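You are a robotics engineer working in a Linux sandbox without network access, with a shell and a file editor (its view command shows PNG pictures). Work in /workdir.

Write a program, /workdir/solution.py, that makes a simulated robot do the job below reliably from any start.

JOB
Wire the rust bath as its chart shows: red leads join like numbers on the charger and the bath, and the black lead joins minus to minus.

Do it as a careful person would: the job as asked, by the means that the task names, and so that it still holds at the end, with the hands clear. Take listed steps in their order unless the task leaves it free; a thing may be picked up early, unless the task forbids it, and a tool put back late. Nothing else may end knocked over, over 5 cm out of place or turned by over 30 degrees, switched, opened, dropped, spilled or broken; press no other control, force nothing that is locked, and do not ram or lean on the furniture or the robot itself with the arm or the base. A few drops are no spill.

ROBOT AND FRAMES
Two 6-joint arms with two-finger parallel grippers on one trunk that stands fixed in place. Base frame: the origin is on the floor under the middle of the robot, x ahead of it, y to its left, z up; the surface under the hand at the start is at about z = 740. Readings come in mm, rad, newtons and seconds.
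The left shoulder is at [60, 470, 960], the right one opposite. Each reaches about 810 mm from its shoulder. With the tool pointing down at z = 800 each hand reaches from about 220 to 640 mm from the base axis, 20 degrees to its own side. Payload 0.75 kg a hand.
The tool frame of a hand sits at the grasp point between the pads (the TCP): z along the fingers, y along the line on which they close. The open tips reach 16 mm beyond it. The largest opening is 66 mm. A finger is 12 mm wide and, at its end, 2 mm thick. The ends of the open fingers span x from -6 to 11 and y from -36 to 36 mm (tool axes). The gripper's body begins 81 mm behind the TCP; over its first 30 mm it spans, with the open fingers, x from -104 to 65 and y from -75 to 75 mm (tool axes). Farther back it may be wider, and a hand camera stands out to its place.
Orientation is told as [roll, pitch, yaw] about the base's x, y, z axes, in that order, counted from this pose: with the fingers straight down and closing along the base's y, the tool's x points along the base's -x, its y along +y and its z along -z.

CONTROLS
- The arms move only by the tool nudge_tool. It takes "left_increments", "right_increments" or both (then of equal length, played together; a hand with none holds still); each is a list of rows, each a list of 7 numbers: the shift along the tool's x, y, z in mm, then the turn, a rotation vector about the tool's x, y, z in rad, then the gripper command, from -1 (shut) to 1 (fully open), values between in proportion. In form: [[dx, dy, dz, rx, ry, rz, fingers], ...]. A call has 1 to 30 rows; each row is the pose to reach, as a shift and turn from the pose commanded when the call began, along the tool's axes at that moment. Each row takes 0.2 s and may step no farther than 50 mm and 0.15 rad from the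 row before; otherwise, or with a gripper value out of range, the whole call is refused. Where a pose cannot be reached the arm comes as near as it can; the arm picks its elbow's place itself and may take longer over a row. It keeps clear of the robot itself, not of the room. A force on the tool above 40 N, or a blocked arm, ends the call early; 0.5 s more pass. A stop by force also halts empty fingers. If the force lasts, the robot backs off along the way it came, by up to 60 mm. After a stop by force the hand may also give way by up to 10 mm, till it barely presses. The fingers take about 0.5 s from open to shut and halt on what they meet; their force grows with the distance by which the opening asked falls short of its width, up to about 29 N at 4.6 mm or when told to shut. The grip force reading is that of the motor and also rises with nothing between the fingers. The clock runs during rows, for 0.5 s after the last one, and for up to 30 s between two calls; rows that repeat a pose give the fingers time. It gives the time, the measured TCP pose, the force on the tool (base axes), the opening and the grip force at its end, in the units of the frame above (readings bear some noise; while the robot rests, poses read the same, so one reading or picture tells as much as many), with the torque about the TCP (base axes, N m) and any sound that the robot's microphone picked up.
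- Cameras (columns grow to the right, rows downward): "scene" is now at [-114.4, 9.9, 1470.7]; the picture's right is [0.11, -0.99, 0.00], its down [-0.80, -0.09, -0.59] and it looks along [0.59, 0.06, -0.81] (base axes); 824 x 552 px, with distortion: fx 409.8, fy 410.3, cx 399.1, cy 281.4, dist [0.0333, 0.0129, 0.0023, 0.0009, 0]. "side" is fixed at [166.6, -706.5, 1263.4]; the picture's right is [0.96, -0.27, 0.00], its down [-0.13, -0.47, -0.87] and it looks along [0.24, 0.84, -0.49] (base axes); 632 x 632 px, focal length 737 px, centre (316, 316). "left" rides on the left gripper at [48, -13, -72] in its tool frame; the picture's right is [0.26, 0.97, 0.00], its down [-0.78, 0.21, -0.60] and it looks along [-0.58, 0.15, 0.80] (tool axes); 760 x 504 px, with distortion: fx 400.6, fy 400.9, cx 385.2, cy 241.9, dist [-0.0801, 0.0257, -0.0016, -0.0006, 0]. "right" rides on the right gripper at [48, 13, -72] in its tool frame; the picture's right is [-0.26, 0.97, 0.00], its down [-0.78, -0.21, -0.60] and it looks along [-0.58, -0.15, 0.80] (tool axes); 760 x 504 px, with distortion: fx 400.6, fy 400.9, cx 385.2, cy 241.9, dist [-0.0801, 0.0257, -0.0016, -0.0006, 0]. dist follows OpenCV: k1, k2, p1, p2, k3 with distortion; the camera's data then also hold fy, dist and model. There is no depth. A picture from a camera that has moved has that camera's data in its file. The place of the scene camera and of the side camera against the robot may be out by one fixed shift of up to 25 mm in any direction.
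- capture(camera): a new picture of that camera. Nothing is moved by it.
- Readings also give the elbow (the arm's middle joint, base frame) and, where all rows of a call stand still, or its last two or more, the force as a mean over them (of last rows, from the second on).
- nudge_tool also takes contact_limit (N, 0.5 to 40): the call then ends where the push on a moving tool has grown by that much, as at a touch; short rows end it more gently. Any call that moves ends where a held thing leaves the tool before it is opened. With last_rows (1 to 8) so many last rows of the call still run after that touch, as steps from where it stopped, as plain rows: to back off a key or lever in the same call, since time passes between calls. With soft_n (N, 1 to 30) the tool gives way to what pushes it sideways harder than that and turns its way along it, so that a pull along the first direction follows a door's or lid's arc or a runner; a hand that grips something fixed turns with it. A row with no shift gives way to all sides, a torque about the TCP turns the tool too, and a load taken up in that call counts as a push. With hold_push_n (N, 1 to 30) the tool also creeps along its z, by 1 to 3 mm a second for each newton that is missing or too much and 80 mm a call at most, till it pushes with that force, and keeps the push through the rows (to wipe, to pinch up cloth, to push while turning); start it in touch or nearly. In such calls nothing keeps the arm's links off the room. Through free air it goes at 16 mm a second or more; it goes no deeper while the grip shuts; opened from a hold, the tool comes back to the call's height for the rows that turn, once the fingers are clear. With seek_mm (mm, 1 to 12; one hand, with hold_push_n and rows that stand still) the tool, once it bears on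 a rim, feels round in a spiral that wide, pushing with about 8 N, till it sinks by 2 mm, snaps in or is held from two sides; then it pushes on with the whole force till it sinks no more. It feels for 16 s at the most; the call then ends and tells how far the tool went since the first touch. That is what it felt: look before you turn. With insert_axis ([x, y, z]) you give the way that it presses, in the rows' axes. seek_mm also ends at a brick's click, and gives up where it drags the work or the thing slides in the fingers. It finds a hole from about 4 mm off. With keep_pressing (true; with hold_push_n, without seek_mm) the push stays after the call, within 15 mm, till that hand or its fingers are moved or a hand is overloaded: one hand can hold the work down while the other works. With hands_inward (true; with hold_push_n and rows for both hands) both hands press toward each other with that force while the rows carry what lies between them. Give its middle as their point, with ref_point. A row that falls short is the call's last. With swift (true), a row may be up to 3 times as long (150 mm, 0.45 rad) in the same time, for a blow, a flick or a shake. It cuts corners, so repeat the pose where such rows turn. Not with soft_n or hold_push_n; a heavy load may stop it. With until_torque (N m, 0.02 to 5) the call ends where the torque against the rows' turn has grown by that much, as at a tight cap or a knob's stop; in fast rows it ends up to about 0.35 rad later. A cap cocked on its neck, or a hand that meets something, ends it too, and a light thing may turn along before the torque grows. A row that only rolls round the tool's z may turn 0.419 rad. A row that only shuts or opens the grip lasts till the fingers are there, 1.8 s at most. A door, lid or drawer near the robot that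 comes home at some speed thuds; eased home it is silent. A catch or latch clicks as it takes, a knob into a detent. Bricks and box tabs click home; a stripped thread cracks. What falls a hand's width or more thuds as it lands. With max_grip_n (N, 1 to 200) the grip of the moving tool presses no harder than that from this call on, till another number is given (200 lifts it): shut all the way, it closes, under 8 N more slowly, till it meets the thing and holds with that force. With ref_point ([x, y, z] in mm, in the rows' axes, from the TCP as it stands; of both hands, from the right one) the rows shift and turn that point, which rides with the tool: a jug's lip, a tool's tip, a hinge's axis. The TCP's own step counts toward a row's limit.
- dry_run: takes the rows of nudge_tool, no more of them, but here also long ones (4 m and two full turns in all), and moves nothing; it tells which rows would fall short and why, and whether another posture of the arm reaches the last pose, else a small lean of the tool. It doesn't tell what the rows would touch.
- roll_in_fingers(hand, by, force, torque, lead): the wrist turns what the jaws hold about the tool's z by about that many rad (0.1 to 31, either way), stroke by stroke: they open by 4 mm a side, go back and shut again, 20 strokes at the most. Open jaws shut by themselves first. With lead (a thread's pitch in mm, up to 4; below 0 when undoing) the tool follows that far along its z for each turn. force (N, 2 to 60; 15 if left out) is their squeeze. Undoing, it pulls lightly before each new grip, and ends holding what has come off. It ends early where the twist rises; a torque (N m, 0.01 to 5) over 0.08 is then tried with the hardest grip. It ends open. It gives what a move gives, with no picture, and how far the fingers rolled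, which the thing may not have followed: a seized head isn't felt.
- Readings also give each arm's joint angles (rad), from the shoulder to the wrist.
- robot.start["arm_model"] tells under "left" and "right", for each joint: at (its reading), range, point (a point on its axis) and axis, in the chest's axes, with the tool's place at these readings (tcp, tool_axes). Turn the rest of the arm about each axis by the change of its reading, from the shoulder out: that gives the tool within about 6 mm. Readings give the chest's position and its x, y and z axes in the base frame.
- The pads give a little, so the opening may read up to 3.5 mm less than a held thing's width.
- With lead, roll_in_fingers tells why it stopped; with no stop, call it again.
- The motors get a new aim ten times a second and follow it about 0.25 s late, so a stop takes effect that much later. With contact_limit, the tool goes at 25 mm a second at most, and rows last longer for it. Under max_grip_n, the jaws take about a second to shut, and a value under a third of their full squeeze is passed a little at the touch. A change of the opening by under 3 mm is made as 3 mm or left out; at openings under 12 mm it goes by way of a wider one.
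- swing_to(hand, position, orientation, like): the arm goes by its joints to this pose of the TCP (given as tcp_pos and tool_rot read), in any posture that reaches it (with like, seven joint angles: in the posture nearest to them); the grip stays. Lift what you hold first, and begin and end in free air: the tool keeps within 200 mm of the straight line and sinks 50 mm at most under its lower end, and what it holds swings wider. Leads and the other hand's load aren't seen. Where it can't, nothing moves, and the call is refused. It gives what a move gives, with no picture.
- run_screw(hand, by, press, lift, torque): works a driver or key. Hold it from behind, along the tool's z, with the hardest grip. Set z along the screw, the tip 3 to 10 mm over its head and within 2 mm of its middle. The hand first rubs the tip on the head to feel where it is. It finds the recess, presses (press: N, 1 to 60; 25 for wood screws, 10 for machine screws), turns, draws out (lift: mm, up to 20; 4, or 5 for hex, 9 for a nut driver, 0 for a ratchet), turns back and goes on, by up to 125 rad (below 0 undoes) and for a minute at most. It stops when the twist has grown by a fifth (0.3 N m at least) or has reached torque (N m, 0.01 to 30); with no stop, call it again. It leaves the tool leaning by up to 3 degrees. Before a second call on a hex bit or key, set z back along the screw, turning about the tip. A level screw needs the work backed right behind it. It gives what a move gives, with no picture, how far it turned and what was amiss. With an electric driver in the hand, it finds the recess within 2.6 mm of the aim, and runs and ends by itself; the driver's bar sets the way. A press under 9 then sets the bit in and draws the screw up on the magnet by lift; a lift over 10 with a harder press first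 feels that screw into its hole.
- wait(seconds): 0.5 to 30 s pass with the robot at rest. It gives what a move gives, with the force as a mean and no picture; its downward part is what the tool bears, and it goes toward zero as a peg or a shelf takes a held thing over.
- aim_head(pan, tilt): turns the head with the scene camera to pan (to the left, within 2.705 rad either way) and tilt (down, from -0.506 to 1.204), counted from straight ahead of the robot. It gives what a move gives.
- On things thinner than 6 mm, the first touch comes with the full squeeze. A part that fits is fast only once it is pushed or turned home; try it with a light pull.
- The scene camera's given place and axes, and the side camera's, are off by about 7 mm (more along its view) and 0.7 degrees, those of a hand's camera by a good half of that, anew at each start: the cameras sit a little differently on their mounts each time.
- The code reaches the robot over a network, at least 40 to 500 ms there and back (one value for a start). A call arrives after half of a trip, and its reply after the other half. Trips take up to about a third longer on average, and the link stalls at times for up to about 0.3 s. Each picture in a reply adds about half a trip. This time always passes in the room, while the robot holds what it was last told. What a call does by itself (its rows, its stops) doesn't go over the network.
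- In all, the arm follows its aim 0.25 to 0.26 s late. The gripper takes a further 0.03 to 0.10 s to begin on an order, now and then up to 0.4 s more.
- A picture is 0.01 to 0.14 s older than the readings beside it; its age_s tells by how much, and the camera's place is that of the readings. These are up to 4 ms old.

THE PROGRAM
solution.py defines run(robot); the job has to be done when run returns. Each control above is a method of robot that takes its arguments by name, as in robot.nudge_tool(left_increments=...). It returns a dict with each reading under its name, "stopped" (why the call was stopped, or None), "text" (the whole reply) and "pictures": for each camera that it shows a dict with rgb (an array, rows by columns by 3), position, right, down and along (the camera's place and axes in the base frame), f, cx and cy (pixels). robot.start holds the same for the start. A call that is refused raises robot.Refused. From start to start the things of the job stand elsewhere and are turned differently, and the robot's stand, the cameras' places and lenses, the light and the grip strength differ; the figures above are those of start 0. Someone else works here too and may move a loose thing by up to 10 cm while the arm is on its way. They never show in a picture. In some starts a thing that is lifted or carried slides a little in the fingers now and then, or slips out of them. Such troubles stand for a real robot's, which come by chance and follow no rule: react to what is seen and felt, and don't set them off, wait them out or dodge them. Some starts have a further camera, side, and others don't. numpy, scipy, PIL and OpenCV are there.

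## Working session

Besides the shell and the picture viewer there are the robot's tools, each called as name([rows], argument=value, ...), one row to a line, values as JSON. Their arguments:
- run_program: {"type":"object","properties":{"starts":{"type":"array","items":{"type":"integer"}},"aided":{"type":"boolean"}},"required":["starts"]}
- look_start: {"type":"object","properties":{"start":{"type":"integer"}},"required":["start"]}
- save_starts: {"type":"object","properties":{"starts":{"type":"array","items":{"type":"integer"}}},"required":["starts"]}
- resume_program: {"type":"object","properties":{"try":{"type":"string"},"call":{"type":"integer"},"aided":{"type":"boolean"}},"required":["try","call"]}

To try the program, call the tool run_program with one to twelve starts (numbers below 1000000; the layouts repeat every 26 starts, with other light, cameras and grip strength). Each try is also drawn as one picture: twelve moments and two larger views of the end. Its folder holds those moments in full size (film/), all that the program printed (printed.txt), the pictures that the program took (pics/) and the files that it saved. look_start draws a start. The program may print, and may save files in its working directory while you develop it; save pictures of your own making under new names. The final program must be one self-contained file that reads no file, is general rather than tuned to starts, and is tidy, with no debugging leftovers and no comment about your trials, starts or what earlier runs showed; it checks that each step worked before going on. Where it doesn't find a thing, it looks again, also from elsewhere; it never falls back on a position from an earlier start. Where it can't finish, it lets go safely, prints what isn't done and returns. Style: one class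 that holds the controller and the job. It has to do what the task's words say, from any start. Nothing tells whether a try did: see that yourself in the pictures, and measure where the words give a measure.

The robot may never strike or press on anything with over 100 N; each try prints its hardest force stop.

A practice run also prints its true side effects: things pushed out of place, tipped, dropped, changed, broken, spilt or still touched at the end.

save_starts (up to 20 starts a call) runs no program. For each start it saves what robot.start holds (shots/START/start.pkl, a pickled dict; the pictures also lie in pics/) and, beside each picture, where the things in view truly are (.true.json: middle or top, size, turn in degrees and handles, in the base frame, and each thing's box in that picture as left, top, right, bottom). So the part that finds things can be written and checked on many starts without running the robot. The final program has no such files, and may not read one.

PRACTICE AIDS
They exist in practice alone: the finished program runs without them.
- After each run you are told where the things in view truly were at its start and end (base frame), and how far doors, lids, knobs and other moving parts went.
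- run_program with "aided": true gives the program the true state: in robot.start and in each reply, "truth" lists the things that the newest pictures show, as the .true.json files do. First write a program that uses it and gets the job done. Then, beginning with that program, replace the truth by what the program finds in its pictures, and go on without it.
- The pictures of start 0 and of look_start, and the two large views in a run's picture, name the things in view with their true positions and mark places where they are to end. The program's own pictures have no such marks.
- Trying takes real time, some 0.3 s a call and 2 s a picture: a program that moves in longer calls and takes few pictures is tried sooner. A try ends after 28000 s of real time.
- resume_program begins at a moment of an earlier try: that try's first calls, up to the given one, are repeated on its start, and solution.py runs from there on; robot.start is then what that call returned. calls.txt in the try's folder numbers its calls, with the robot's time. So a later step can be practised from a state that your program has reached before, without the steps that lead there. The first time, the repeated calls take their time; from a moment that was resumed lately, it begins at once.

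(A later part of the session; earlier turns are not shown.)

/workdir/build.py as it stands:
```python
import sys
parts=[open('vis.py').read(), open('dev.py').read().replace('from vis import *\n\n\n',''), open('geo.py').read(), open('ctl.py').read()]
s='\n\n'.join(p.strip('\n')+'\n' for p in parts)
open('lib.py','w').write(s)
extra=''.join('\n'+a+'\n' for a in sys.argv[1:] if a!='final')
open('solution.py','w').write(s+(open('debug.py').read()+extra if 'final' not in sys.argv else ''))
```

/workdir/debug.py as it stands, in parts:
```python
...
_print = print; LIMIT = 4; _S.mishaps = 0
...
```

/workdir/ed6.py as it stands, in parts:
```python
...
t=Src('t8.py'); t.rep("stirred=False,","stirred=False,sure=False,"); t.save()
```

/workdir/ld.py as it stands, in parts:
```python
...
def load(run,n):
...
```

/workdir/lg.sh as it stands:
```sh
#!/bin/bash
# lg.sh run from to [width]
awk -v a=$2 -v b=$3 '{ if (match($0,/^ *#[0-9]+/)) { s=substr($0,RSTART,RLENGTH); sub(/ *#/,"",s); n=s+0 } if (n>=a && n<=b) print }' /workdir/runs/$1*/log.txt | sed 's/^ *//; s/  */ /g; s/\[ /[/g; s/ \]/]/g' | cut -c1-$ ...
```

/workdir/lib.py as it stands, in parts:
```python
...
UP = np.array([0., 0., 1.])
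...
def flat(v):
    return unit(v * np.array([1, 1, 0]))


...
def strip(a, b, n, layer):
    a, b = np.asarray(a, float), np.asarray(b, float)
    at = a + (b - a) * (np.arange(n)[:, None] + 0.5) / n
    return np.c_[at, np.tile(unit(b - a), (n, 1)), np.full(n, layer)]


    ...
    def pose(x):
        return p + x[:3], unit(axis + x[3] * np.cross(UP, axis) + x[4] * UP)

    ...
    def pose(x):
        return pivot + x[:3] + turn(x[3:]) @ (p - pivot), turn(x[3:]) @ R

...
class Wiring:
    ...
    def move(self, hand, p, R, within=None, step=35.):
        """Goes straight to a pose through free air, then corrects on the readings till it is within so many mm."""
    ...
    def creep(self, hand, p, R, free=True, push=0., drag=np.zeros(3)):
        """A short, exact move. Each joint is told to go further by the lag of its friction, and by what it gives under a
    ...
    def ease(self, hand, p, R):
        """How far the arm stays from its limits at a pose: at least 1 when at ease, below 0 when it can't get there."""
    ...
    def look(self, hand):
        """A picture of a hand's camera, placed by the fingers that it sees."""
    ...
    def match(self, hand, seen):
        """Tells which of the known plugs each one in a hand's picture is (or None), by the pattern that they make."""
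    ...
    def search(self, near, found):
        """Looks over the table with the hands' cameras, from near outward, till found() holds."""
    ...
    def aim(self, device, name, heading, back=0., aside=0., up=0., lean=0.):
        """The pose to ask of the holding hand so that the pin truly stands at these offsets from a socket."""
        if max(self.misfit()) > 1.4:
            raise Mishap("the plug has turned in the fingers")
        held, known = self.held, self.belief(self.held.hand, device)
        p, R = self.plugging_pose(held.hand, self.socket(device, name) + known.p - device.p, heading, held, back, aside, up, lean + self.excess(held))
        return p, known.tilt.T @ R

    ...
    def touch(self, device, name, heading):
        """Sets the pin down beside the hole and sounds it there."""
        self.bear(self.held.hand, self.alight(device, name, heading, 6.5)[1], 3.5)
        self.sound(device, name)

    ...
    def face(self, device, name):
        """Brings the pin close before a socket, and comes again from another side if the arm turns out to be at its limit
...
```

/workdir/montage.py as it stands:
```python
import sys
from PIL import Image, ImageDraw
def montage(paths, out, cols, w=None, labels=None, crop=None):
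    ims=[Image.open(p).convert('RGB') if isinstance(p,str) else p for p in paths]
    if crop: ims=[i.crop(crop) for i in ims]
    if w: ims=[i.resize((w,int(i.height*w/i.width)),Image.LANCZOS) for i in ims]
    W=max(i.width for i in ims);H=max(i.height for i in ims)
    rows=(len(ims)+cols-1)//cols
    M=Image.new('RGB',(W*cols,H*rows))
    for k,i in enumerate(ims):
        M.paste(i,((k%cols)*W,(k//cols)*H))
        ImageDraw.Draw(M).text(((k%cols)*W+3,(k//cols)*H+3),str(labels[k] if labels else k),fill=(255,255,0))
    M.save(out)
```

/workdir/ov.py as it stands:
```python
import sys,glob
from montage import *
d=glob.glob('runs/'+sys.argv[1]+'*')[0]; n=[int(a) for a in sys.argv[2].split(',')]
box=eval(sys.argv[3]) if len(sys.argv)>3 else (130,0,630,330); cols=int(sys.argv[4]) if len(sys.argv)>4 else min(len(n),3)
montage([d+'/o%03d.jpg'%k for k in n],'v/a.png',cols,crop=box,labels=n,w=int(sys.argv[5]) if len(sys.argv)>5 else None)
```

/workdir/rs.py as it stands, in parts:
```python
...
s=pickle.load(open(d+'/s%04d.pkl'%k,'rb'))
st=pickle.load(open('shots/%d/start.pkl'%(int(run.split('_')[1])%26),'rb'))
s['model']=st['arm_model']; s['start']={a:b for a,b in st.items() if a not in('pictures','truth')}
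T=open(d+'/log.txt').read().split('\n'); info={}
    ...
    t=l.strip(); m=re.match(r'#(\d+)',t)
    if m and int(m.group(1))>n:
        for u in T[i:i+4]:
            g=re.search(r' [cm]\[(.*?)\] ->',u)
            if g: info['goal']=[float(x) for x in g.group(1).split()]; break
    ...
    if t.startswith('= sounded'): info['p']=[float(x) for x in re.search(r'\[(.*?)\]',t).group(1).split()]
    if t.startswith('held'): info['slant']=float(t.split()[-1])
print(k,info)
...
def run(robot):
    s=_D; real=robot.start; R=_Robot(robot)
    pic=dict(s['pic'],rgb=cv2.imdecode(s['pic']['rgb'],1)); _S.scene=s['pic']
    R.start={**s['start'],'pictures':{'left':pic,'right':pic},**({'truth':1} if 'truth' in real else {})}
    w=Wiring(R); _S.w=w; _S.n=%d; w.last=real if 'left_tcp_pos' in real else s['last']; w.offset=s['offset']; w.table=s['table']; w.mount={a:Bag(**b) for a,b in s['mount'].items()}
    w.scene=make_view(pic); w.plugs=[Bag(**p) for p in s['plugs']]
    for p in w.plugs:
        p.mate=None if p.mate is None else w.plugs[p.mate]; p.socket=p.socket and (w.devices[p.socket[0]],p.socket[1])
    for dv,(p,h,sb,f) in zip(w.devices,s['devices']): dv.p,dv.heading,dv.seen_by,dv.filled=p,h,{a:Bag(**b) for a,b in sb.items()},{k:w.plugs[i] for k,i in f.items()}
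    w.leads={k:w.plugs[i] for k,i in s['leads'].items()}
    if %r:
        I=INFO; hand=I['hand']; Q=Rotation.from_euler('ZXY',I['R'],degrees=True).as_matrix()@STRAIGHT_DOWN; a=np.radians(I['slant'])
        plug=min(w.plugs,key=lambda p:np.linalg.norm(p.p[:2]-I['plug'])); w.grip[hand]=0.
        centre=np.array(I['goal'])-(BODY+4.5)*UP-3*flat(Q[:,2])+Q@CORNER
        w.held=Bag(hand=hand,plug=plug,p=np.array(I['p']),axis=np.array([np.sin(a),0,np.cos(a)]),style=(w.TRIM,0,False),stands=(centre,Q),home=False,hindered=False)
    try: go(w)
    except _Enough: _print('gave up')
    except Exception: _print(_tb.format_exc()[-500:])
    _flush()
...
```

View /workdir/v/a.png

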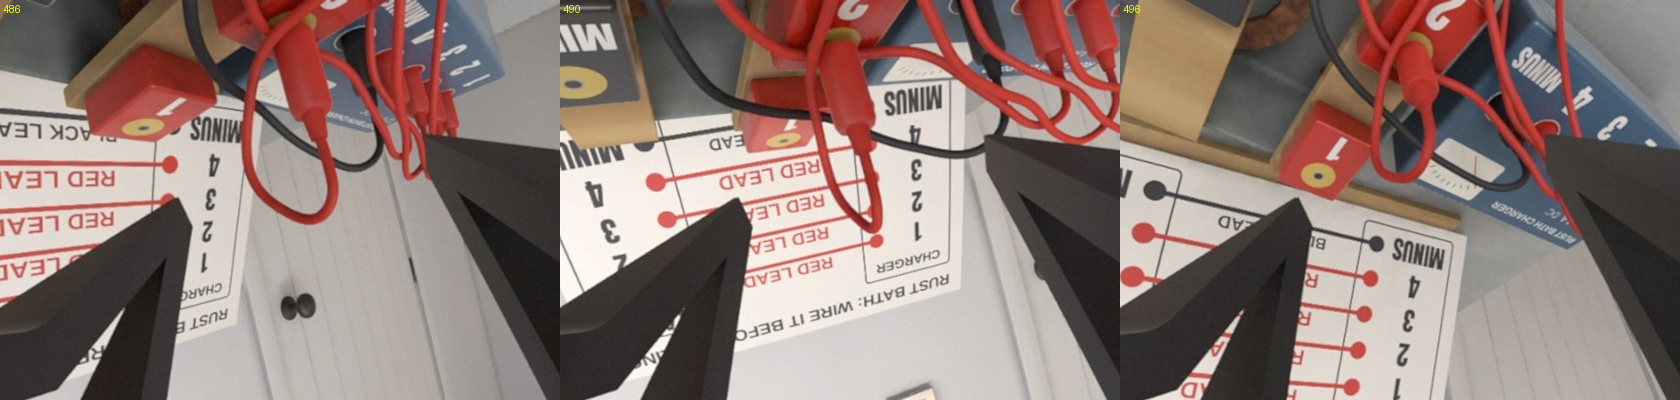

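```bash
cd /workdir && python3 -c "
import cv2,glob,numpy as np
ims=[]
for n,box in ((486,(300,0,480,130)),(490,(290,0,470,130)),(496,(310,0,490,130))):
    im=cv2.imread('runs/039_start6/o%d.jpg'%n); x0,y0,x1,y1=box
    ims.append(cv2.resize(im[y0:y1,x0:x1],(540,390),interpolation=cv2.INTER_CUBIC))
cv2.imwrite('v/a.png',np.hstack(ims))"
```

```text
(no output)
```

View /workdir/v/a.png

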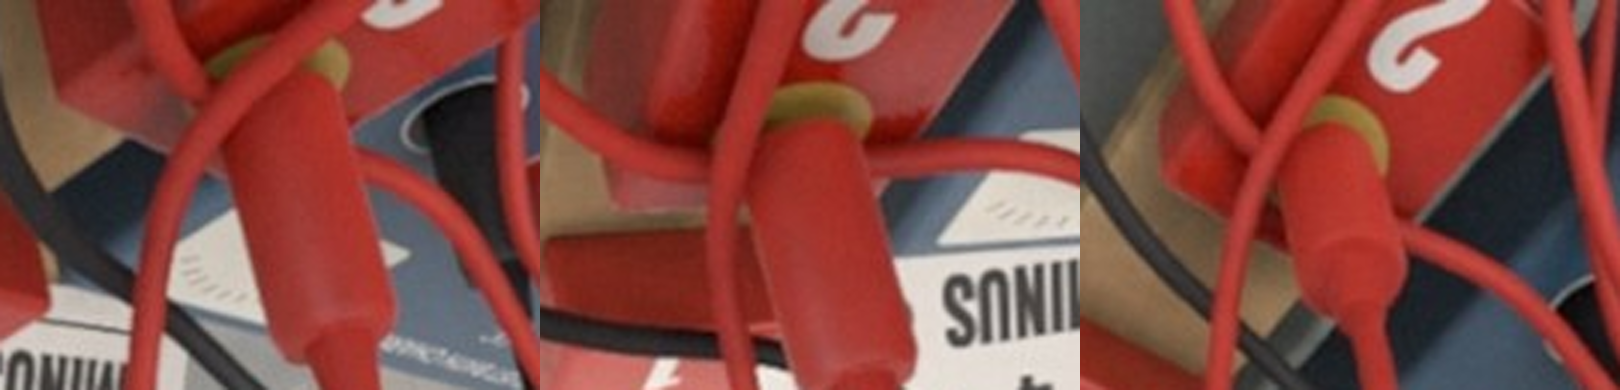

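```bash
cd /workdir && python3 - <<'E'
s=open('rs.py').read()
s=s.replace("if t.startswith('held'): info['slant']=float(t.split()[-1])","if t.startswith('held'): info['slant']=float(t.split()[-1]); info['p']=[float(x) for x in re.search(r'\\[(.*?)\\]',t).group(1).split()]")
s=s.replace("    if m and int(m.group(1))>n:\n","    if m and int(m.group(1))>n:\n        info['stands']=T[i-1].strip()=='shove'\n")
s=s.replace("stands=(centre,Q),","stands=(centre,Q) if I['stands'] else None,")
open('rs.py','w').write(s)
E
cat > y3.py <<'E'
def plough(self, device, name, heading):
    hand = self.held.hand
    for beyond in (12, 24, 36):
        p, R = self.aim(device, name, heading, -beyond, 6.5)
        if self.ease(hand, p, R) > 0.2:
            self.creep(hand, np.r_[p[:2], max(self.pose(hand)[0][2], p[2])], R, free=False, push=1.)
    self.look(hand)
    self.move(hand, self.pose(hand)[0] + 28 * UP, R, within=5.)
    self.move(hand, *self.aim(device, name, heading, 0, 6.5, 28))
def go(w):
    d=w.devices[1]; h=w.face(d,'2'); w.touch(d,'2',h); plough(w,d,'2',h); w.look('right'); w.held.hindered=False
    w.touch(d,'2',h); w.move('right',*w.aim(d,'2',h,0,6.5,28)); w.move('right',*w.aim(d,'2',h,*w.LOOKOUTS[0]),within=8.); w.look('right')
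    for l in open('log.txt').read().split('\n'):
        if 'pic' in l or '!!' in l or 'sounded' in l: _print(' '.join(l.split())[:40])
E
python3 rs.py 036_6 407 y3.py
```

```text
373 {'plug': [354.0, -203.0], 'hand': 'right', 'R': [72.0, 0.0, 45.0], 'slant': 56.6, 'p': [1.9, -0.5, 12.5], 'dev': 1, 'name': '2', 'heading': -0.04, 'stands': False, 'goal': [417.5, -54.7, 959.3]}
```

resume_program(try="036_start6", call=407, aided=true)

```text
start 6: the program ran to its end; ended at 494 s after 3 calls; force stops 0; side effects: rb lead1 b is still touched; picture: runs/040_start6/film.png
truly, at the start (base frame, mm): red lead middle [238.0, -7.0, 743.0]; red banana plug middle [240.0, 262.0, 747.0], turned 178.0 degrees; red banana plug middle [236.0, -276.0, 747.0], turned 178.0 degrees; red lead middle [280.0, -34.0, 743.0]; red banana plug middle [274.0, 235.0, 747.0], turned 180.0 degrees; red banana plug middle [286.0, -303.0, 747.0], turned 179.0 degrees; red lead middle [352.0, -23.0, 743.0]; red banana plug middle [352.0, 246.0, 747.0], turned -180.0 degrees; red banana plug middle [352.0, -292.0, 747.0], turned 180.0 degrees; red lead middle [422.0, -28.0, 743.0]; red banana plug middle [431.0, 241.0, 747.0], turned 177.0 degrees; red banana plug middle [413.0, -297.0, 747.0], turned 176.0 degrees; black lead middle [319.0, -20.0, 743.0]; black banana plug middle [319.0, 249.0, 747.0], turned -180.0 degrees; black banana plug middle [319.0, -289.0, 747.0], turned 180.0 degrees; blue charger middle [533.0, 120.0, 780.0], turned -90.0 degrees
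truly, at the end (base frame, mm): red lead middle [443.0, 36.0, 806.0]; red banana plug middle [517.0, 197.0, 831.0], turned -1.0 degrees; red banana plug middle [299.0, -149.0, 748.0], turned 146.0 degrees; red lead middle [490.0, 14.0, 887.0]; red banana plug middle [516.0, 159.0, 831.0], turned 1.0 degrees; red banana plug middle [451.0, -52.0, 958.0], turned 153.0 degrees; red lead middle [444.0, -42.0, 807.0]; red banana plug middle [516.0, 121.0, 831.0], turned 0.0 degrees; red banana plug middle [347.0, -255.0, 748.0], turned 167.0 degrees; red lead middle [456.0, -83.0, 806.0]; red banana plug middle [516.0, 83.0, 831.0], turned -25.0 degrees; red banana plug middle [406.0, -300.0, 748.0], turned 179.0 degrees; black lead middle [442.0, -105.0, 807.0]; black banana plug middle [516.0, 45.0, 831.0], turned 1.0 degrees; black banana plug middle [308.0, -297.0, 748.0], turned 157.0 degrees; grey rust bath middle [541.0, -120.0, 793.0], turned -92.0 degrees
 line 1651, in g
    r = f(self, *a, **k)
  File "solution.py", line 1245, in approach
    if not self.sight(hand, device, name, *spans):
           ~~~~~~~~~~^^^^^^^^^^^^^^^^^^^^^^^^^^^^
  File "solution.py", line 1651, in g
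    r = f(self, *a, **k)
  File "solution.py", line 1054, in sight
    self.gauge(view)
    ~~~~~~~~~~^^^^^^
  File "solution.py", line 1039, in gauge
    raise Mishap("the plug does not sit well in the fingers")
<run_path>.Mishap: the plug does not sit well in the fingers
```

```bash
cd /workdir && python3 - <<'E'
s=open('rs.py').read()
s=s.replace("st=pickle.load(","s['mount']=pickle.load(open(sorted(glob.glob(d+'/s[0-9]*.pkl'))[-1],'rb'))['mount']\nst=pickle.load(")
open('rs.py','w').write(s)
E
python3 rs.py 036_6 407 y3.py
```

```text
373 {'plug': [354.0, -203.0], 'hand': 'right', 'R': [72.0, 0.0, 45.0], 'slant': 56.6, 'p': [1.9, -0.5, 12.5], 'dev': 1, 'name': '2', 'heading': -0.04, 'stands': False, 'goal': [417.5, -54.7, 959.3]}
```

resume_program(try="036_start6", call=407, aided=true)

```text
start 6: the program ran to its end; ended at 526 s after 36 calls; force stops 0; side effects: rb lead1 b is still touched; picture: runs/041_start6/film.png
truly, at the start (base frame, mm): red lead middle [238.0, -7.0, 743.0]; red banana plug middle [240.0, 262.0, 747.0], turned 178.0 degrees; red banana plug middle [236.0, -276.0, 747.0], turned 178.0 degrees; red lead middle [280.0, -34.0, 743.0]; red banana plug middle [274.0, 235.0, 747.0], turned 180.0 degrees; red banana plug middle [286.0, -303.0, 747.0], turned 179.0 degrees; red lead middle [352.0, -23.0, 743.0]; red banana plug middle [352.0, 246.0, 747.0], turned -180.0 degrees; red banana plug middle [352.0, -292.0, 747.0], turned 180.0 degrees; red lead middle [422.0, -28.0, 743.0]; red banana plug middle [431.0, 241.0, 747.0], turned 177.0 degrees; red banana plug middle [413.0, -297.0, 747.0], turned 176.0 degrees; black lead middle [319.0, -20.0, 743.0]; black banana plug middle [319.0, 249.0, 747.0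], turned -180.0 degrees; black banana plug middle [319.0, -289.0, 747.0], turned 180.0 degrees; blue charger middle [533.0, 120.0, 780.0], turned -90.0 degrees
truly, at the end (base frame, mm): red lead middle [443.0, 36.0, 806.0]; red banana plug middle [517.0, 197.0, 831.0], turned -1.0 degrees; red banana plug middle [299.0, -149.0, 748.0], turned 146.0 degrees; red lead middle [485.0, 17.0, 886.0]; red banana plug middle [516.0, 159.0, 831.0], turned 0.0 degrees; red banana plug middle [452.0, -50.0, 961.0], turned 153.0 degrees; red lead middle [444.0, -42.0, 807.0]; red banana plug middle [516.0, 121.0, 831.0], turned 0.0 degrees; red banana plug middle [347.0, -255.0, 748.0], turned 167.0 degrees; red lead middle [453.0, -84.0, 804.0]; red banana plug middle [516.0, 83.0, 831.0], turned -25.0 degrees; red banana plug middle [407.0, -301.0, 748.0], turned -175.0 degrees; black lead middle [442.0, -104.0, 806.0]; black banana plug middle [516.0, 45.0, 831.0], turned 1.0 degrees; black banana plug middle [308.0, -297.0, 748.0], turned 156.0 degrees; grey rust bath middle [541.0, -120.0, 793.0], turned -92.0 degrees
#410 pic right true [451.0, -52.0, 959.0
#412 pic right true [466.0, -42.0, 915.0
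#415 pic right true [481.0, -38.0, 886.0
#424 pic right true [504.0, -37.0, 873.0
= sounded [ 3.3 -0.1 7. ]
#428 pic right true [543.0, -37.0, 872.0
#431 pic right true [507.0, -39.0, 903.0
#440 pic right true [508.0, -37.0, 873.0
= sounded [2.9 0.1 8.1]
#443 pic right true [452.0, -50.0, 961.0
```

```bash
cd /workdir && python3 ov.py 041_start6 410,424,428,431,440,443 "(150,0,610,300)" 3
```

```text
(no output)
```

View /workdir/v/a.png

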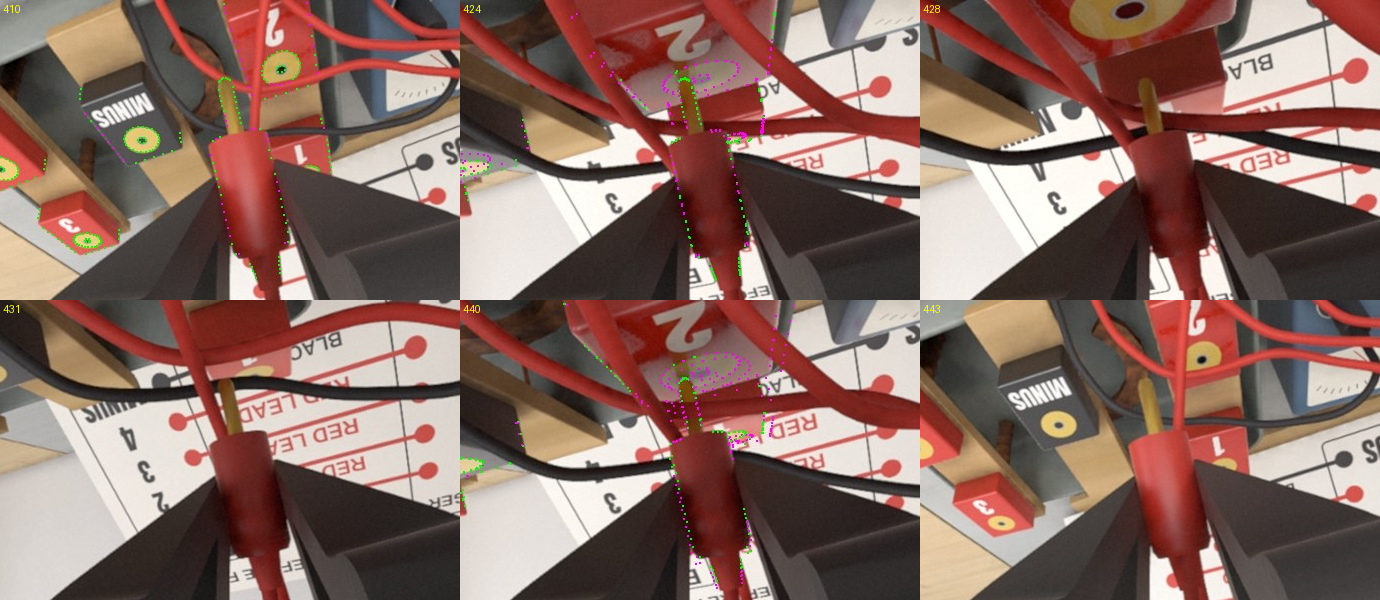

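```bash
cd /workdir && cat > t32.py <<'E'
import re,glob,sys,cv2,numpy as np
want=sys.argv[2]; ims=[]; which=int(sys.argv[3]) if len(sys.argv)>3 else 3
for d in sorted(glob.glob('runs/%s_start*'%sys.argv[1])):
    try: T=[l.strip() for l in open(d+'/log.txt')]
    except: continue
    i=next((i for i,l in enumerate(T) if l.startswith('approach '+want)),None)
    if i is None: continue
    j=next((j for j in range(i,len(T)) if T[j] in('survey','recover')),len(T))
    pics=[int(l.split()[0][1:]) for l in T[i:j] if re.match(r'#\d+ pic',l)]
    z=[re.search(r'true \[.*, (\d+)\.0\]',l) for l in T[i:j] if 'true [' in l]
    ev=''.join({'press':'p','shove':'s','sweep':'w','pull_out':'o'}.get(l.split()[0],'') for l in T[i:j] if l)
    if len(pics)<=which: continue
    im=cv2.imread(d+'/o%03d.jpg'%pics[which])
    if im is None: continue
    im=im[0:200,230:530].copy(); cv2.putText(im,'%s %s %s'%(d[5:].replace('start',''),ev,z[-1].group(1) if z else ''),(4,192),0,.55,(0,255,255),2); ims.append(im)
while len(ims)%5: ims.append(0*ims[0])
cv2.imwrite('v/a.png',np.vstack([np.hstack(ims[i:i+5]) for i in range(0,len(ims),5)]))
E
python3 t32.py '03[36]' 'bath 2' 3
```

```text
(no output)
```

View /workdir/v/a.png

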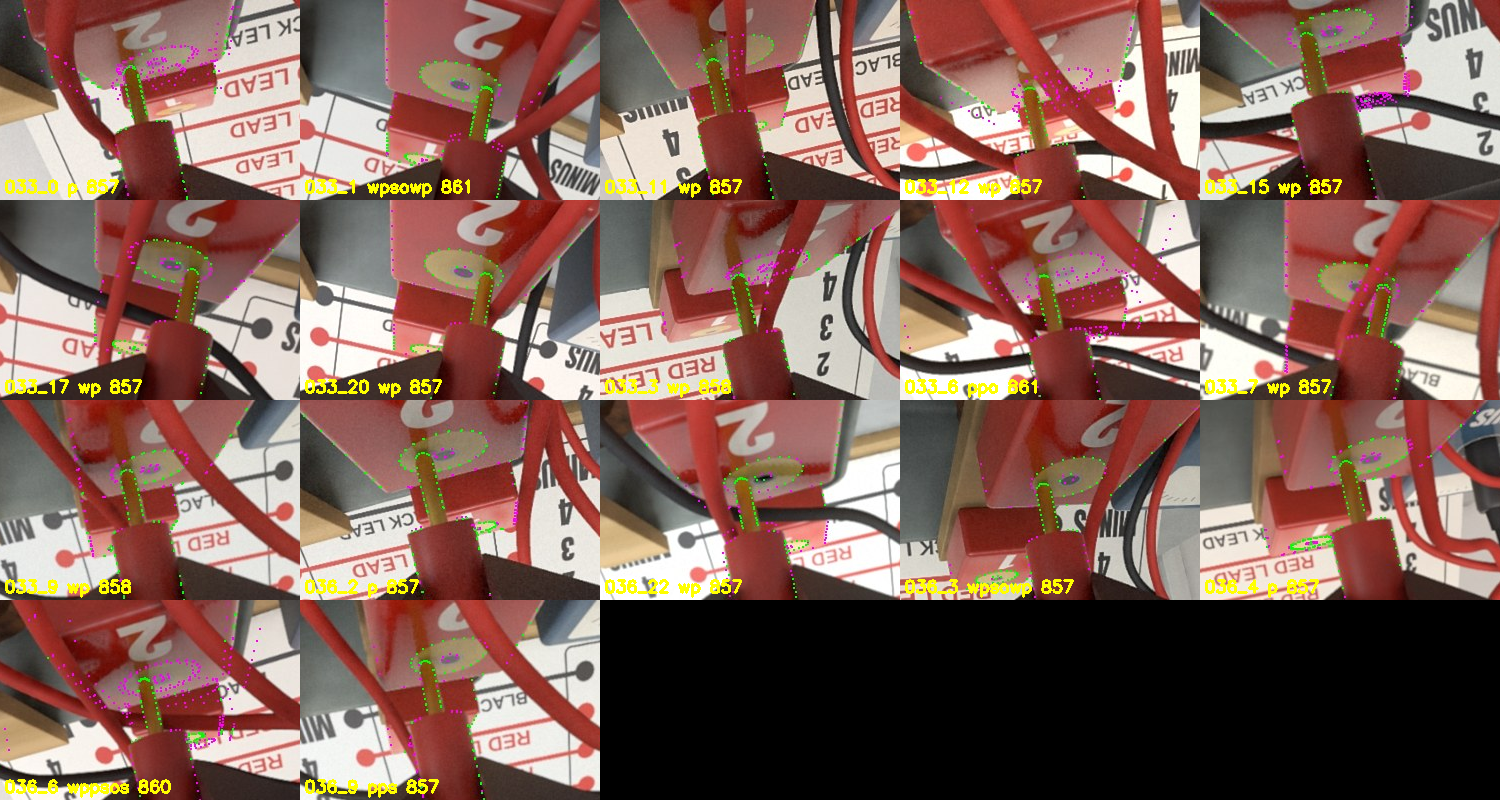

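```bash
cd /workdir && python3 ev.py 033 | grep -E "==|z8(3[3-9]|59|6)" | cut -c1-200; ./lg.sh 033_start1 520 545 140 | grep -vE "^(held|dev)"; ls runs/033_start1 | grep -v "^[os][0-9]"; cat runs/033_start1/printed.txt | head -5
```

```text
== runs/033_start0
== runs/033_start1
== runs/033_start11
== runs/033_start12
== runs/033_start15
== runs/033_start17
== runs/033_start20
== runs/033_start22
== runs/033_start3
== runs/033_start6
== runs/033_start7
== runs/033_start9
#520 t689 l 7 c[515.2 113.6 872.5] F15 -> [514.5 114.5 872.4] F [8. -6. 12.] w 13.4 
#521 t691 l 9 c[515.3 112.4 872.3] F17 -> [514.5 112.8 871.6] F [-2. 3. 18.] w 13.4 
#522 t693 l 7 c[515.2 113.6 871.6] F20 -> [514. 114.5 871.3] F [6. -6. 17.] w 13.4 
#523 t695 l 4 c[514. 114.5 871.3] -> [513.8 114.4 871.5] F [3. -2. 2.] w 13.4 
= 12.32
upright bath
#524 pic left true [526.0, 111.0, 861.0] tilt 1 yaw 151.0
!! the plug does not sit well in the fingers
!! the plug does not sit well in the fingers
!! the plug does not sit well in the fingers
mishap: the plug does not sit well in the fingers
recover
put_back
pull_out
#525 t697 l 6 c[513.8 113.8 875.5] F-2 -> [511.5 113.8 871.9] F [0. 1. -5.] w 13.4 
#526 t699 l 8 c[513.9 115. 875.9] F-5 -> [512.9 114.8 871.8] F [-1. -2. -4.] w 13.4 
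#527 t702 l 8 c[513.8 113.8 875.8] F-8 -> [517.3 110.6 892.3] F [-3. 3. 0.] w 13.4 
#528 t703 l 2 c[517.3 110.6 892.3] -> [516.1 112.1 884.5] F [2. -4. -2.] w 13.4 
#529 t704 l 3 m[490.2 132.9 961.5] -> [492.4 135. 961.4] F [3. -3. -1.] w 13.4 
lay [385. 75. 747.5] [-0.3 -0.9 0.] 28
#530 t709 l 20 m[342.6 111.9 930.] -> [340.6 109.9 932.8] F [4. -2. -2.] w 13.4 
#531 t710 l 4 m[367.4 107.4 821.7] -> [367.4 106.6 836.8] F [-3. 1. 1.] w 13.4 
#532 t712 l 5 c[361.2 88.4 792.7] -> [360.7 87.9 793.6] F [-2. 3. 1.] w 13.4 
lower left [361.2 88.4 751.7] R[72. 0. 45.] 28
#533 t713 l 2 c[361.2 88.4 783.7] -> [361.2 88.3 783.8] F [-3. 2. 2.] w 13.4 
#534 t714 l 2 c[361.2 88.4 781.2] -> [361.6 88.4 780.8] F [-3. 1. 2.] w 13.4 
#535 t715 l 2 c[361.2 88.4 778.7] -> [360.8 87.6 778.2] F [-0. 0. 2.] w 13.4 
#536 t716 l 2 c[361.2 88.4 776.2] -> [360.4 88.6 774.8] F [-0. 1. 2.] w 13.4 
#537 t717 l 2 c[361.2 88.4 773.7] -> [360.2 88.7 773.2] F [-1. 1. 1.] w 13.4 
#538 t718 l 2 c[361.2 88.4 771.2] -> [362.4 88.1 771.3] F [-3. 2. 1.] w 13.4 
#539 t719 l 2 c[361.2 88.4 768.7] -> [360.8 88.2 768.6] F [0. -0. 2.] w 13.4 
#540 t720 l 2 c[361.2 88.4 766.2] -> [362.3 87.8 766.8] F [-2. 1. 2.] w 13.4 
#541 t722 l 2 c[361.2 88.4 763.7] -> [361.4 88. 763.2] F [-0. 1. 2.] w 13.4 
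#542 t723 l 2 c[361.2 88.4 761.2] -> [360.1 88.7 760.3] F [-2. 1. 2.] w 13.4 
#543 t724 l 2 c[361.2 88.4 758.7] -> [359.8 88.6 757.7] F [-1. 0. 2.] w 13.4 
#544 t725 l 2 c[361.2 88.4 756.2] -> [361.9 87.1 757.] F [-3. 2. 3.] w 13.4 
#545 t726 l 2 c[361.2 88.4 753.7] -> [362.6 86.7 757.] F [-3. 2. 4.] w 13.4 
= 5.26
#520 t850 r 2 c[601.2 13.1 885.8] -> [602. 14.1 891.4] F [-0. -1. 1.] w 13.7 
#521 t852 r 2 c[601.2 13.1 883.3] -> [601.6 14.6 890.4] F [-2. -4. 1.] w 13.7 
#522 t853 r 2 c[601.2 13.1 880.8] -> [601.5 14.1 885.1] F [-0. -0. 1.] w 13.7 
#523 t855 r 2 c[601.2 13.1 878.3] -> [602.3 14.2 883.8] F [-3. -3. 1.] w 13.7 
= -1.00
press 884.80
#524 t857 r 5 c[602.3 14.2 883.8] F5 -> [602.6 14.2 883.3] F [-3. -2. 9.] w 13.7 
#525 t858 r 2 c[602.7 14.3 883.3] F7 -> [602.6 14. 883.1] F [-5. -6. 10.] w 13.7 
#526 t860 r 3 c[602.7 14.1 883.1] F10 -> [602.2 13.1 874.9] F [1. -0. 6.] w 13.7 
#527 t861 r 4 c[602.6 14.4 874.9] F10 -> [603. 12.6 873.1] F [-6. -7. 12.] w 13.7 
#528 t864 r 10 c[602.7 13.7 873.1] F10 -> [601.8 13.6 872.1] F [3. 3. 10.] w 13.7 
#529 t867 r 10 c[602.6 14.4 872.1] F12 -> [602.6 12.5 869.] F [-1. -3. 13.] w 13.7 ['heard: snap']
#530 t869 r 6 c[602.7 14.1 869.] F12 -> [602.2 12.7 868.6] F [3. 3. 12.] w 13.7 
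#531 t871 r 3 c[602.2 12.7 868.6] -> [602.1 12.8 868.6] F [-5. -4. 3.] w 13.7 
= 16.20
gap
#532 pic right true [602.0, 24.0, 857.0] tilt 1 yaw 173.0
= 0 
#533 t873 r 3 -> [602.2 12.7 868.5] F [-3. -3. 0.] w 25.6 {'max_grip_n': 200.0} 
#534 t875 r 5 c[580.9 -5.4 884.5] -> [580.5 -4.8 879.] F [5. 4. -1.] w 25.6 
#535 t877 r 3 m[548.9 -32.7 958.5] -> [547.4 -32.6 960.9] F [4. 4. -0.] w 25.6 
survey
#536 t880 r 11 m[300. -430. 1030.] -> [301.9 -429.8 1039.4] F [4. 1. 2.] w 65.5 
#537 pic scene 
plugs K[361 -226 747]73/93 R[426 -209 747]55/82 R[379 -199 747]55/81 K[542 -578 748]16/50 K[371 -171 748]13/50
plugs R[509 259 827]39/65 R[509 220 827]39/65 R[509 182 828]38/65 R[508 144 828]37/63 R[537 188 827]30/51 K[582 103 827]26/54 K[582 121 827]
= stands cminus c4 c3 c2 c1 b2 b1 loose ['plugK[361. -226.]', 'plugR[379. -199.]', 'plugR[426. -209.]']
advance bath minus
choose_plug bath minus
= plugK[361. -226.]
take right plugK[361. -226.] True
#538 t887 r 13 m[353.6 -251. 905.] -> [348.7 -257.7 906.5] F [-3. -2. 1.] w 65.5 
#539 t889 r 6 c[374.1 -253.2 845.] -> [375.5 -250.2 845.8] F [-2. 0. 1.] w 65.5 
spot right plugK[361. -226.]
#540 pic right true [375.0, -236.0, 748.0] tilt 90 yaw -8.0
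plugs R[391 -207 744]100/100 R[439 -214 742]100/100 K[374 -234 742]58/97 R[673 47 747]44/54
= plugK[374. -234.]
#541 t892 r 6 c[373.9 -232.4 789.1] -> [373.4 -232.6 788.9] F [-2. -2. 2.] w 30.6 
#542 pic right true [375.0, -236.0, 748.0] tilt 90 yaw -8.0
plugs K[377 -235 742]52/94
#543 t895 r 3 c[376.8 -232.7 766.9] -> [377. -232.9 766.9] F [-1. -0. 1.] w 30.6 
#544 pic right true [375.0, -236.0, 748.0] tilt 90 yaw -8.0
plugs K[377 -235 743]50/94
close_on right plugK[377. -235.] 0 (1.57,0,False) True
lower right [377.2 -232.7 750.9] R[85. 0. 0.] 6
#545 t897 r 2 c[377.2 -232.7 760.8] -> [377.3 -233.5 761.2] F [-2. -2. 2.] w 30.8 
#520 t790 r 7 c[481.1 -29.3 877.4] F7 -> [480.5 -29.8 876.] F [3. 6. 5.] w 13.7 
#521 t793 r 9 c[481.1 -28.7 876.] F10 -> [480.8 -29.1 875.5] F [-0. -2. 12.] w 13.7 
#522 t795 r 6 c[481.1 -29.3 875.5] F12 -> [480.8 -29.9 874.8] F [6. 8. 10.] w 13.7 
#523 t798 r 9 c[481.1 -28.7 874.8] F15 -> [480.9 -28.7 870.9] F [3. -0. 13.] w 13.7 ['heard: snap']
#524 t799 r 4 c[481.1 -29. 870.9] F15 -> [480.7 -29.1 870.8] F [6. 7. 13.] w 13.7 
#525 t801 r 3 c[480.7 -29.1 870.8] -> [480.6 -29. 870.8] F [1. -0. 6.] w 13.7 
= 16.44
gap
#526 pic right true [490.0, -37.0, 857.0] tilt 1 yaw 158.0
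= 0 
#527 t804 r 3 -> [480.6 -29.1 870.8] F [-1. -1. -0.] w 25.5 {'max_grip_n': 200.0} 
#528 t806 r 5 c[452.6 -29.9 886.8] -> [452.3 -30.1 880.4] F [3. 5. -2.] w 25.6 
#529 t807 r 3 m[410.6 -31.2 960.8] -> [410. -30.2 963.7] F [2. 5. -1.] w 25.6 
survey
#530 t810 r 10 m[300. -430. 1030.] -> [297.3 -433.2 1027.9] F [0. -0. -2.] w 65.5 
#531 pic scene 
plugs R[284 -158 747]71/95 K[300 -313 747]73/93 R[337 -278 747]58/85 R[421 -272 747]44/76
plugs R[483 153 828]39/65 R[484 191 827]39/65 R[482 115 828]39/65 R[476 46 828]25/51 R[482 78 827]16/56
= stands cminus c4 c3 c2 c1 b2 loose ['plugK[300. -313.]', 'plugR[284. -158.]', 'plugR[337. -278.]', 'plugR[421. -272.]']
advance bath 1
choose_plug bath 1
= plugR[284. -158.]
take right plugR[284. -158.] True
#532 t816 r 12 m[277.3 -162.5 902.7] -> [280.6 -166.4 909.9] F [-3. -5. 0.] w 65.5 
#533 t817 r 3 m[294.6 -138. 842.7] -> [295. -139.6 843.5] F [-3. -5. 1.] w 65.5 
spot right plugR[284. -158.]
#534 pic right true [289.0, -154.0, 748.0] tilt 90 yaw 152.0
plugs R[292 -149 744]100/100 R[436 -263 745]92/96 R[350 -271 744]81/93
= plugR[292. -149.]
#535 t820 r 5 c[296.7 -140. 789.7] -> [297.5 -138.1 788.6] F [-0. 0. 1.] w 30.6 
#536 t822 r 2 c[296.7 -140. 789.7] -> [293.5 -143.6 783.8] F [4. 5. -2.] w 30.6 
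#537 t823 r 2 c[296.7 -140. 789.7] -> [295.3 -141.8 788.9] F [-0. -1. -2.] w 30.6 
#538 t824 r 2 c[296.7 -140. 789.7] -> [297.2 -139. 790.5] F [-1. -1. -2.] w 30.6 
#539 pic right true [289.0, -154.0, 748.0] tilt 90 yaw 152.0
plugs R[291 -148 746]100/100
#540 t826 r 3 c[295.7 -139.4 767.9] -> [296.4 -138. 773.2] F [-2. -4. 2.] w 30.6 
#541 t828 r 2 c[295.7 -139.4 767.9] -> [295.8 -139. 767.7] F [-3. -4. 2.] w 30.6 
#542 pic right true [289.0, -154.0, 748.0] tilt 90 yaw 152.0
plugs R[291 -149 746]100/96
close_on right plugR[291. -149.] 0 (0.89,0,False) False
lower right [295.5 -139.6 751.] R[64. -0. 39.] 6
#543 t830 r 2 c[295.5 -139.6 761.] -> [295.3 -139.5 760.7] F [-3. -5. 2.] w 30.6 
#544 t831 r 2 c[295.5 -139.6 758.5] -> [296.3 -138.2 759.4] F [-2. -2. 1.] w 30.6 
#545 t832 r 2 c[295.5 -139.6 756.] -> [295.9 -140.7 755.5] F [-4. -5. 1.] w 30.6 
#520 pic right true [563.0, 9.0, 866.0] tilt 2 yaw 175.0
= True
= sounded [5.2 0.3 9.9] 
#521 t874 r 4 c[559.7 0.5 901.4] -> [558.8 -0.2 902.] F [-4. -4. -0.] w 13.4 
#522 t875 r 2 c[560.9 2.5 901.4] -> [561.5 2.8 905.3] F [-5. -5. 0.] w 13.4 
lower right [560.9 2.5 892.4] R[54. -1. -47.] 2
#523 t877 r 2 c[560.9 2.5 898.4] -> [561.2 3.1 900.2] F [-1. -0. 1.] w 13.4 
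#524 t878 r 2 c[560.9 2.5 895.9] -> [560.3 1.3 893.8] F [-3. -1. 0.] w 13.4 
#525 t880 r 2 c[560.9 2.5 890.9] -> [560.7 3.5 892.9] F [-1. -0. 3.] w 13.4 
#526 t881 r 2 c[560.9 2.5 888.4] -> [560.9 3.8 892.8] F [-3. -2. 5.] w 13.4 
= 0.38
press 892.42
#527 t883 r 4 c[560.9 3.8 892.8] F5 -> [561.7 4.2 892.8] F [-0. -1. 8.] w 13.4 
#528 t884 r 2 c[561.7 4.4 892.8] F7 -> [561.9 4.5 892.8] F [-3. -5. 10.] w 13.4 
#529 t886 r 4 c[561.7 4.6 892.8] F10 -> [562.1 4.1 892.4] F [-1. -0. 16.] w 13.4 
#530 t888 r 4 c[562.1 4.1 892.4] -> [560.7 4.8 891.8] F [-5. -4. 2.] w 13.4 
= 0.02
pull_out
#531 t890 r 6 c[560.9 4.7 895.8] F-2 -> [562.1 5.3 900.9] F [-5. -5. -0.] w 13.4 
#532 t893 r 12 c[560.5 4.9 904.9] F-5 -> [563.6 6.7 907.5] F [6. 5. -0.] w 13.4 
#533 t896 r 7 c[560.9 4.7 911.5] F-8 -> [565.7 7.1 926.6] F [-5. -4. -0.] w 13.4 
#534 t897 r 2 c[565.7 7.1 926.6] -> [565.6 7.3 925.2] F [-6. -5. 1.] w 13.4 
#535 pic right true [568.0, 12.0, 905.0] tilt 5 yaw 176.0
touch bath 1 0.97
#536 t900 r 4 c[562.3 -5.3 903.8] -> [561.9 -4.4 892.5] F [5. 5. -2.] w 13.4 
#537 t901 r 2 c[562.3 -5.3 903.8] -> [563. -6.9 902.5] F [6. 4. -2.] w 13.4 
lower right [562.3 -5.3 894.8] R[54. -2. -52.] 2
#538 t903 r 3 c[562.3 -5.3 900.8] -> [562.2 -3.9 904.9] F [-4. -2. -0.] w 13.4 
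#539 t904 r 2 c[562.3 -5.3 898.3] -> [563.5 -5. 905.6] F [-3. -3. 1.] w 13.4 
#540 t906 r 2 c[562.3 -5.3 895.8] -> [560.9 -5. 897.1] F [0. -0. 2.] w 13.4 
#541 t907 r 2 c[562.3 -5.3 893.3] -> [561.4 -5.3 893.5] F [-5. -3. 1.] w 13.4 
#542 t909 r 2 c[562.3 -5.3 890.8] -> [561.9 -5.5 892.3] F [-5. -4. 2.] w 13.4 
#543 t910 r 2 c[562.3 -5.3 888.3] -> [562.6 -5.7 892.5] F [1. 1. 6.] w 13.4 
= -2.32
#544 t912 r 2 c[562.6 -5.7 892.5] F3 -> [562.5 -5.8 892.5] F [-2. 0. 5.] w 13.4 
sound bath 1
sight right bath 1 2 6
#545 pic right true [566.0, 2.0, 873.0] tilt 0 yaw 176.0
= True
= sounded [4.5 -0.1 12.3] 
#520 t686 l 2 c[383. -27.1 773.4] -> [384.6 -29.4 776.] F [-0. 1. 1.] w 25.5 
#521 t688 l 2 c[383. -27.1 773.4] -> [380.3 -24.4 768.8] F [3. -5. -2.] w 25.5 
#522 t689 l 2 c[383. -27.1 773.4] -> [383. -26.8 772.8] F [-1. 1. -1.] w 25.5 
#523 pic left true [379.0, -37.0, 748.0] tilt 90 yaw 146.0
plugs R[384 -31 747]100/94
close_on left plugR[384. -31.] 0 (1.57,-0.24,False) True
lower left [383. -27.7 757.5] R[53. -14. -0.] 6
#524 t690 l 3 c[383. -27.7 767.5] -> [384.9 -30. 770.7] F [-3. 6. 1.] w 25.5 
#525 t691 l 2 c[383. -27.7 765.] -> [382.2 -27.1 764.8] F [1. -1. 2.] w 25.5 
#526 t692 l 2 c[383. -27.7 762.5] -> [383. -28.8 763.5] F [-1. 2. 2.] w 25.5 
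#527 t693 l 2 c[383. -27.7 760.] -> [383.1 -27.8 759.9] F [-0. 1. 5.] w 25.7 
#528 t694 l 2 c[383. -27.7 757.5] -> [383.3 -28. 759.8] F [-1. 2. 11.] w 26.0 
= 2.32
#529 t695 l 2 c[383.3 -28. 759.8] -> [383.3 -27.9 759.8] F [-2. 3. 11.] w 26.0 
#530 t697 l 3 -> [383.1 -28. 759.5] F [-2. 2. 6.] w 13.5 {'max_grip_n': 200.0} 
= True
#531 t698 l 4 m[392.1 -16. 844.5] -> [386.2 -12. 815.4] F [-1. -0. -1.] w 13.5 
#532 pic left true [383.0, -21.0, 804.0] tilt 89 yaw 148.0
mount [(array([-1.5, -2.2, 1.6]), np.float64(0.91)), (array([-7.4, -1.2, 5.5]), np.float64(0.93))] offset [array([-14.8, 28.6, -0.]), array(
trim
#533 t701 l 8 m[400.2 2.1 821.7] -> [406.9 -1.3 850.5] F [0. -1. 2.] w 13.5 
#534 t703 l 3 m[390.2 -15.2 781.7] -> [388.8 -10.8 780.2] F [-4. 2. 3.] w 13.5 
#535 t704 l 2 c[390.2 -15.2 781.7] -> [390.7 -15.6 780.8] F [-1. 1. 2.] w 13.5 
#536 t705 l 3 -> [391.3 -16.7 780.7] F [-0. 1. 1.] w 14.3 {'max_grip_n': 5.0} 
lower left [390.2 -15.2 751.7] R[60. 0. 45.] 11
#537 t706 l 3 c[390.2 -15.2 766.7] -> [389.2 -16.3 770.3] F [-2. 2. 3.] w 14.3 
#538 t708 l 2 c[390.2 -15.2 764.2] -> [389.7 -15.3 763.7] F [-2. 2. 3.] w 14.3 
#539 t709 l 2 c[390.2 -15.2 761.7] -> [389.5 -15.3 762.1] F [-1. 1. 2.] w 14.6 
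#540 t710 l 2 c[390.2 -15.2 759.2] -> [390.1 -15.3 759.1] F [-4. 3. 2.] w 14.3 
#541 t711 l 2 c[390.2 -15.2 756.7] -> [389.7 -15.2 758.] F [-1. -0. 3.] w 14.3 
#542 t712 l 2 c[390.2 -15.2 754.2] -> [389.5 -15.6 756.8] F [-1. -0. 5.] w 14.3 
#543 t713 l 2 c[390.2 -15.2 751.7] -> [390.3 -16.7 754.7] F [-4. 2. 5.] w 14.6 
#544 t714 l 2 c[390.2 -15.2 749.2] -> [390.7 -17. 754.6] F [-3. 4. 10.] w 14.3 
= 2.86
#545 t715 l 3 c[390.7 -17. 754.6] F5 -> [390.7 -17.1 754.6] F [-3. 4. 13.] w 14.3 
calls.txt
film
film.png
fits.pkl
log.txt
pics
printed.txt
solution.py
all five leads are plugged in mishaps 1
```

```bash
cd /workdir && sed -i 's#runs/$1\*/log.txt#runs/$1/log.txt#' lg.sh && sed -i "s#glob.glob('runs/'+sys.argv\[1\]+'\*')\[0\]#'runs/'+sys.argv[1]#" ov.py && cat > y4.py <<'E'
def tail(k=0):
    for l in open('log.txt').read().split('\n'):
        if '#' in l or '!!' in l: _print(' '.join(l.split()).replace("{'max_grip_n': ",'g').replace('[ ','[')[:100].split(' ',2)[2])
def go(w):
    self=w; held,hand=w.held,w.held.hand; held.p=np.array([3.2,0,12.])
    start,R=self.pose(hand); ahead=flat(R[:,2]); left=np.cross(UP,ahead); drag=np.zeros(3)
    for i,(pull,forth,aside) in enumerate(((2,0,0),(4,0,0),(5,0,0),(5,5,0),(5,-5,0),(5,0,5),(5,0,-5),(7,0,0),(7,5,0),(7,-5,0),(7,0,5),(7,0,-5),(9,0,0),(9,5,0),(9,-5,0),(9,0,5),(9,0,-5))):
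        force=np.array(self.last[hand+"_force"])
        drag=np.clip(drag+0.7*(force*[1,1,0]+forth*ahead+aside*left),-10,10)
        self.creep(hand,np.r_[start[:2],self.pose(hand)[0][2]],R,free=False,push=-pull,drag=drag)
        if self.pose(hand)[0][2]>start[2]+12: break
    w.look(hand); tail()
E
python3 rs.py 036_6 479 y4.py
```

```text
373 {'plug': [354.0, -203.0], 'hand': 'right', 'R': [-1.0, -2.0, -58.0], 'slant': 57.4, 'p': [4.6, 0.1, 5.8], 'dev': 1, 'name': '2', 'heading': -0.04, 'stands': True, 'goal': [504.4, -37.9, 901.8]}
```

resume_program(try="036_start6", call=479, aided=true)

```text
start 6: the program ran to its end; ended at 595 s after 18 calls; force stops 0; side effects: rb lead1 b is still touched; rb lead2 is still touched; picture: runs/042_start6/film.png
truly, at the start (base frame, mm): red lead middle [238.0, -7.0, 743.0]; red banana plug middle [240.0, 262.0, 747.0], turned 178.0 degrees; red banana plug middle [236.0, -276.0, 747.0], turned 178.0 degrees; red lead middle [280.0, -34.0, 743.0]; red banana plug middle [274.0, 235.0, 747.0], turned 180.0 degrees; red banana plug middle [286.0, -303.0, 747.0], turned 179.0 degrees; red lead middle [352.0, -23.0, 743.0]; red banana plug middle [352.0, 246.0, 747.0], turned -180.0 degrees; red banana plug middle [352.0, -292.0, 747.0], turned 180.0 degrees; red lead middle [422.0, -28.0, 743.0]; red banana plug middle [431.0, 241.0, 747.0], turned 177.0 degrees; red banana plug middle [413.0, -297.0, 747.0], turned 176.0 degrees; black lead middle [319.0, -20.0, 743.0]; black banana plug middle [319.0, 249.0, 747.0], turned -180.0 degrees; black banana plug middle [319.0, -289.0, 747.0], turned 180.0 degrees; blue charger middle [533.0, 120.0, 780.0], turned -90.0 degrees
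truly, at the end (base frame, mm): red lead middle [443.0, 36.0, 806.0]; red banana plug middle [517.0, 197.0, 831.0], turned -1.0 degrees; red banana plug middle [299.0, -149.0, 748.0], turned 146.0 degrees; red lead middle [493.0, 20.0, 855.0]; red banana plug middle [516.0, 159.0, 831.0], turned -1.0 degrees; red banana plug middle [504.0, -31.0, 861.0], turned 154.0 degrees; red lead middle [443.0, -41.0, 806.0]; red banana plug middle [516.0, 121.0, 831.0], turned -1.0 degrees; red banana plug middle [347.0, -255.0, 748.0], turned 167.0 degrees; red lead middle [454.0, -84.0, 801.0]; red banana plug middle [516.0, 83.0, 831.0], turned -26.0 degrees; red banana plug middle [406.0, -302.0, 748.0], turned -177.0 degrees; black lead middle [442.0, -104.0, 805.0]; black banana plug middle [516.0, 45.0, 831.0], turned 1.0 degrees; black banana plug middle [308.0, -297.0, 748.0], turned 157.0 degrees; grey rust bath middle [539.0, -118.0, 793.0], turned -91.0 degrees
r 4 c[505.8 -36.9 872.6] F-2 -> [505.7 -36.8 872.6] F [2. 3. 0.] w 13.4
r 3 c[505.8 -36.9 872.6] F-4 -> [505.7 -36.7 872.6] F [1. -0. -4.] w 13.4
r 2 c[505.8 -36.9 872.6] F-5 -> [505.6 -36.6 872.6] F [-2. -4. -7.] w 13.4
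r 4 c[505.8 -36.9 872.6] F-5 -> [506.2 -36.4 872.3] F [-2. -1. -6.] w 13.4
r 3 c[505.8 -36.9 872.3] F-5 -> [506.2 -36.6 872.4] F [2. 0. -5.] w 13.4
r 3 c[505.8 -36.9 872.4] F-5 -> [506.1 -36.6 872.4] F [-0. -4. -8.] w 13.4
r 4 c[505.8 -36.9 872.4] F-5 -> [506.2 -36.7 872.4] F [0. 4. -4.] w 13.4
r 3 c[505.8 -36.9 872.4] F-7 -> [506.1 -36.6 872.4] F [-1. -0. -9.] w 13.4
r 3 c[505.8 -36.9 872.4] F-7 -> [506.2 -36.5 872.3] F [-3. 5. -3.] w 13.4
r 5 c[505.8 -36.9 872.3] F-7 -> [506.1 -36.5 872.4] F [1. -2. -6.] w 13.4
r 3 c[505.8 -36.9 872.4] F-7 -> [504.7 -35.1 872.5] F [1. -6. -7.] w 13.4
r 6 c[505.8 -36.9 872.5] F-7 -> [504.6 -35.3 872.5] F [0. 5. -6.] w 13.4
r 4 c[505.8 -36.9 872.5] F-9 -> [504.4 -35.5 872.5] F [-1. 1. -10.] w 13.4
r 2 c[505.8 -36.9 872.5] F-9 -> [505.4 -35.3 872.6] F [-4. -1. -9.] w 13.4
r 4 c[505.8 -36.9 872.6] F-9 -> [505.2 -35.5 873.1] F [1. -1. -9.] w 13.4
r 3 c[505.8 -36.9 873.1] F-9 -> [504.5 -35. 873.5] F [-1. -7. -9.] w 13.4
r 5 c[505.8 -36.9 873.5] F-9 -> [502.7 -35.6 872.8] F [1. 11. -3.] w 13.4
right true [504.0, -31.0, 861.0] tilt 1 yaw 154.0
```

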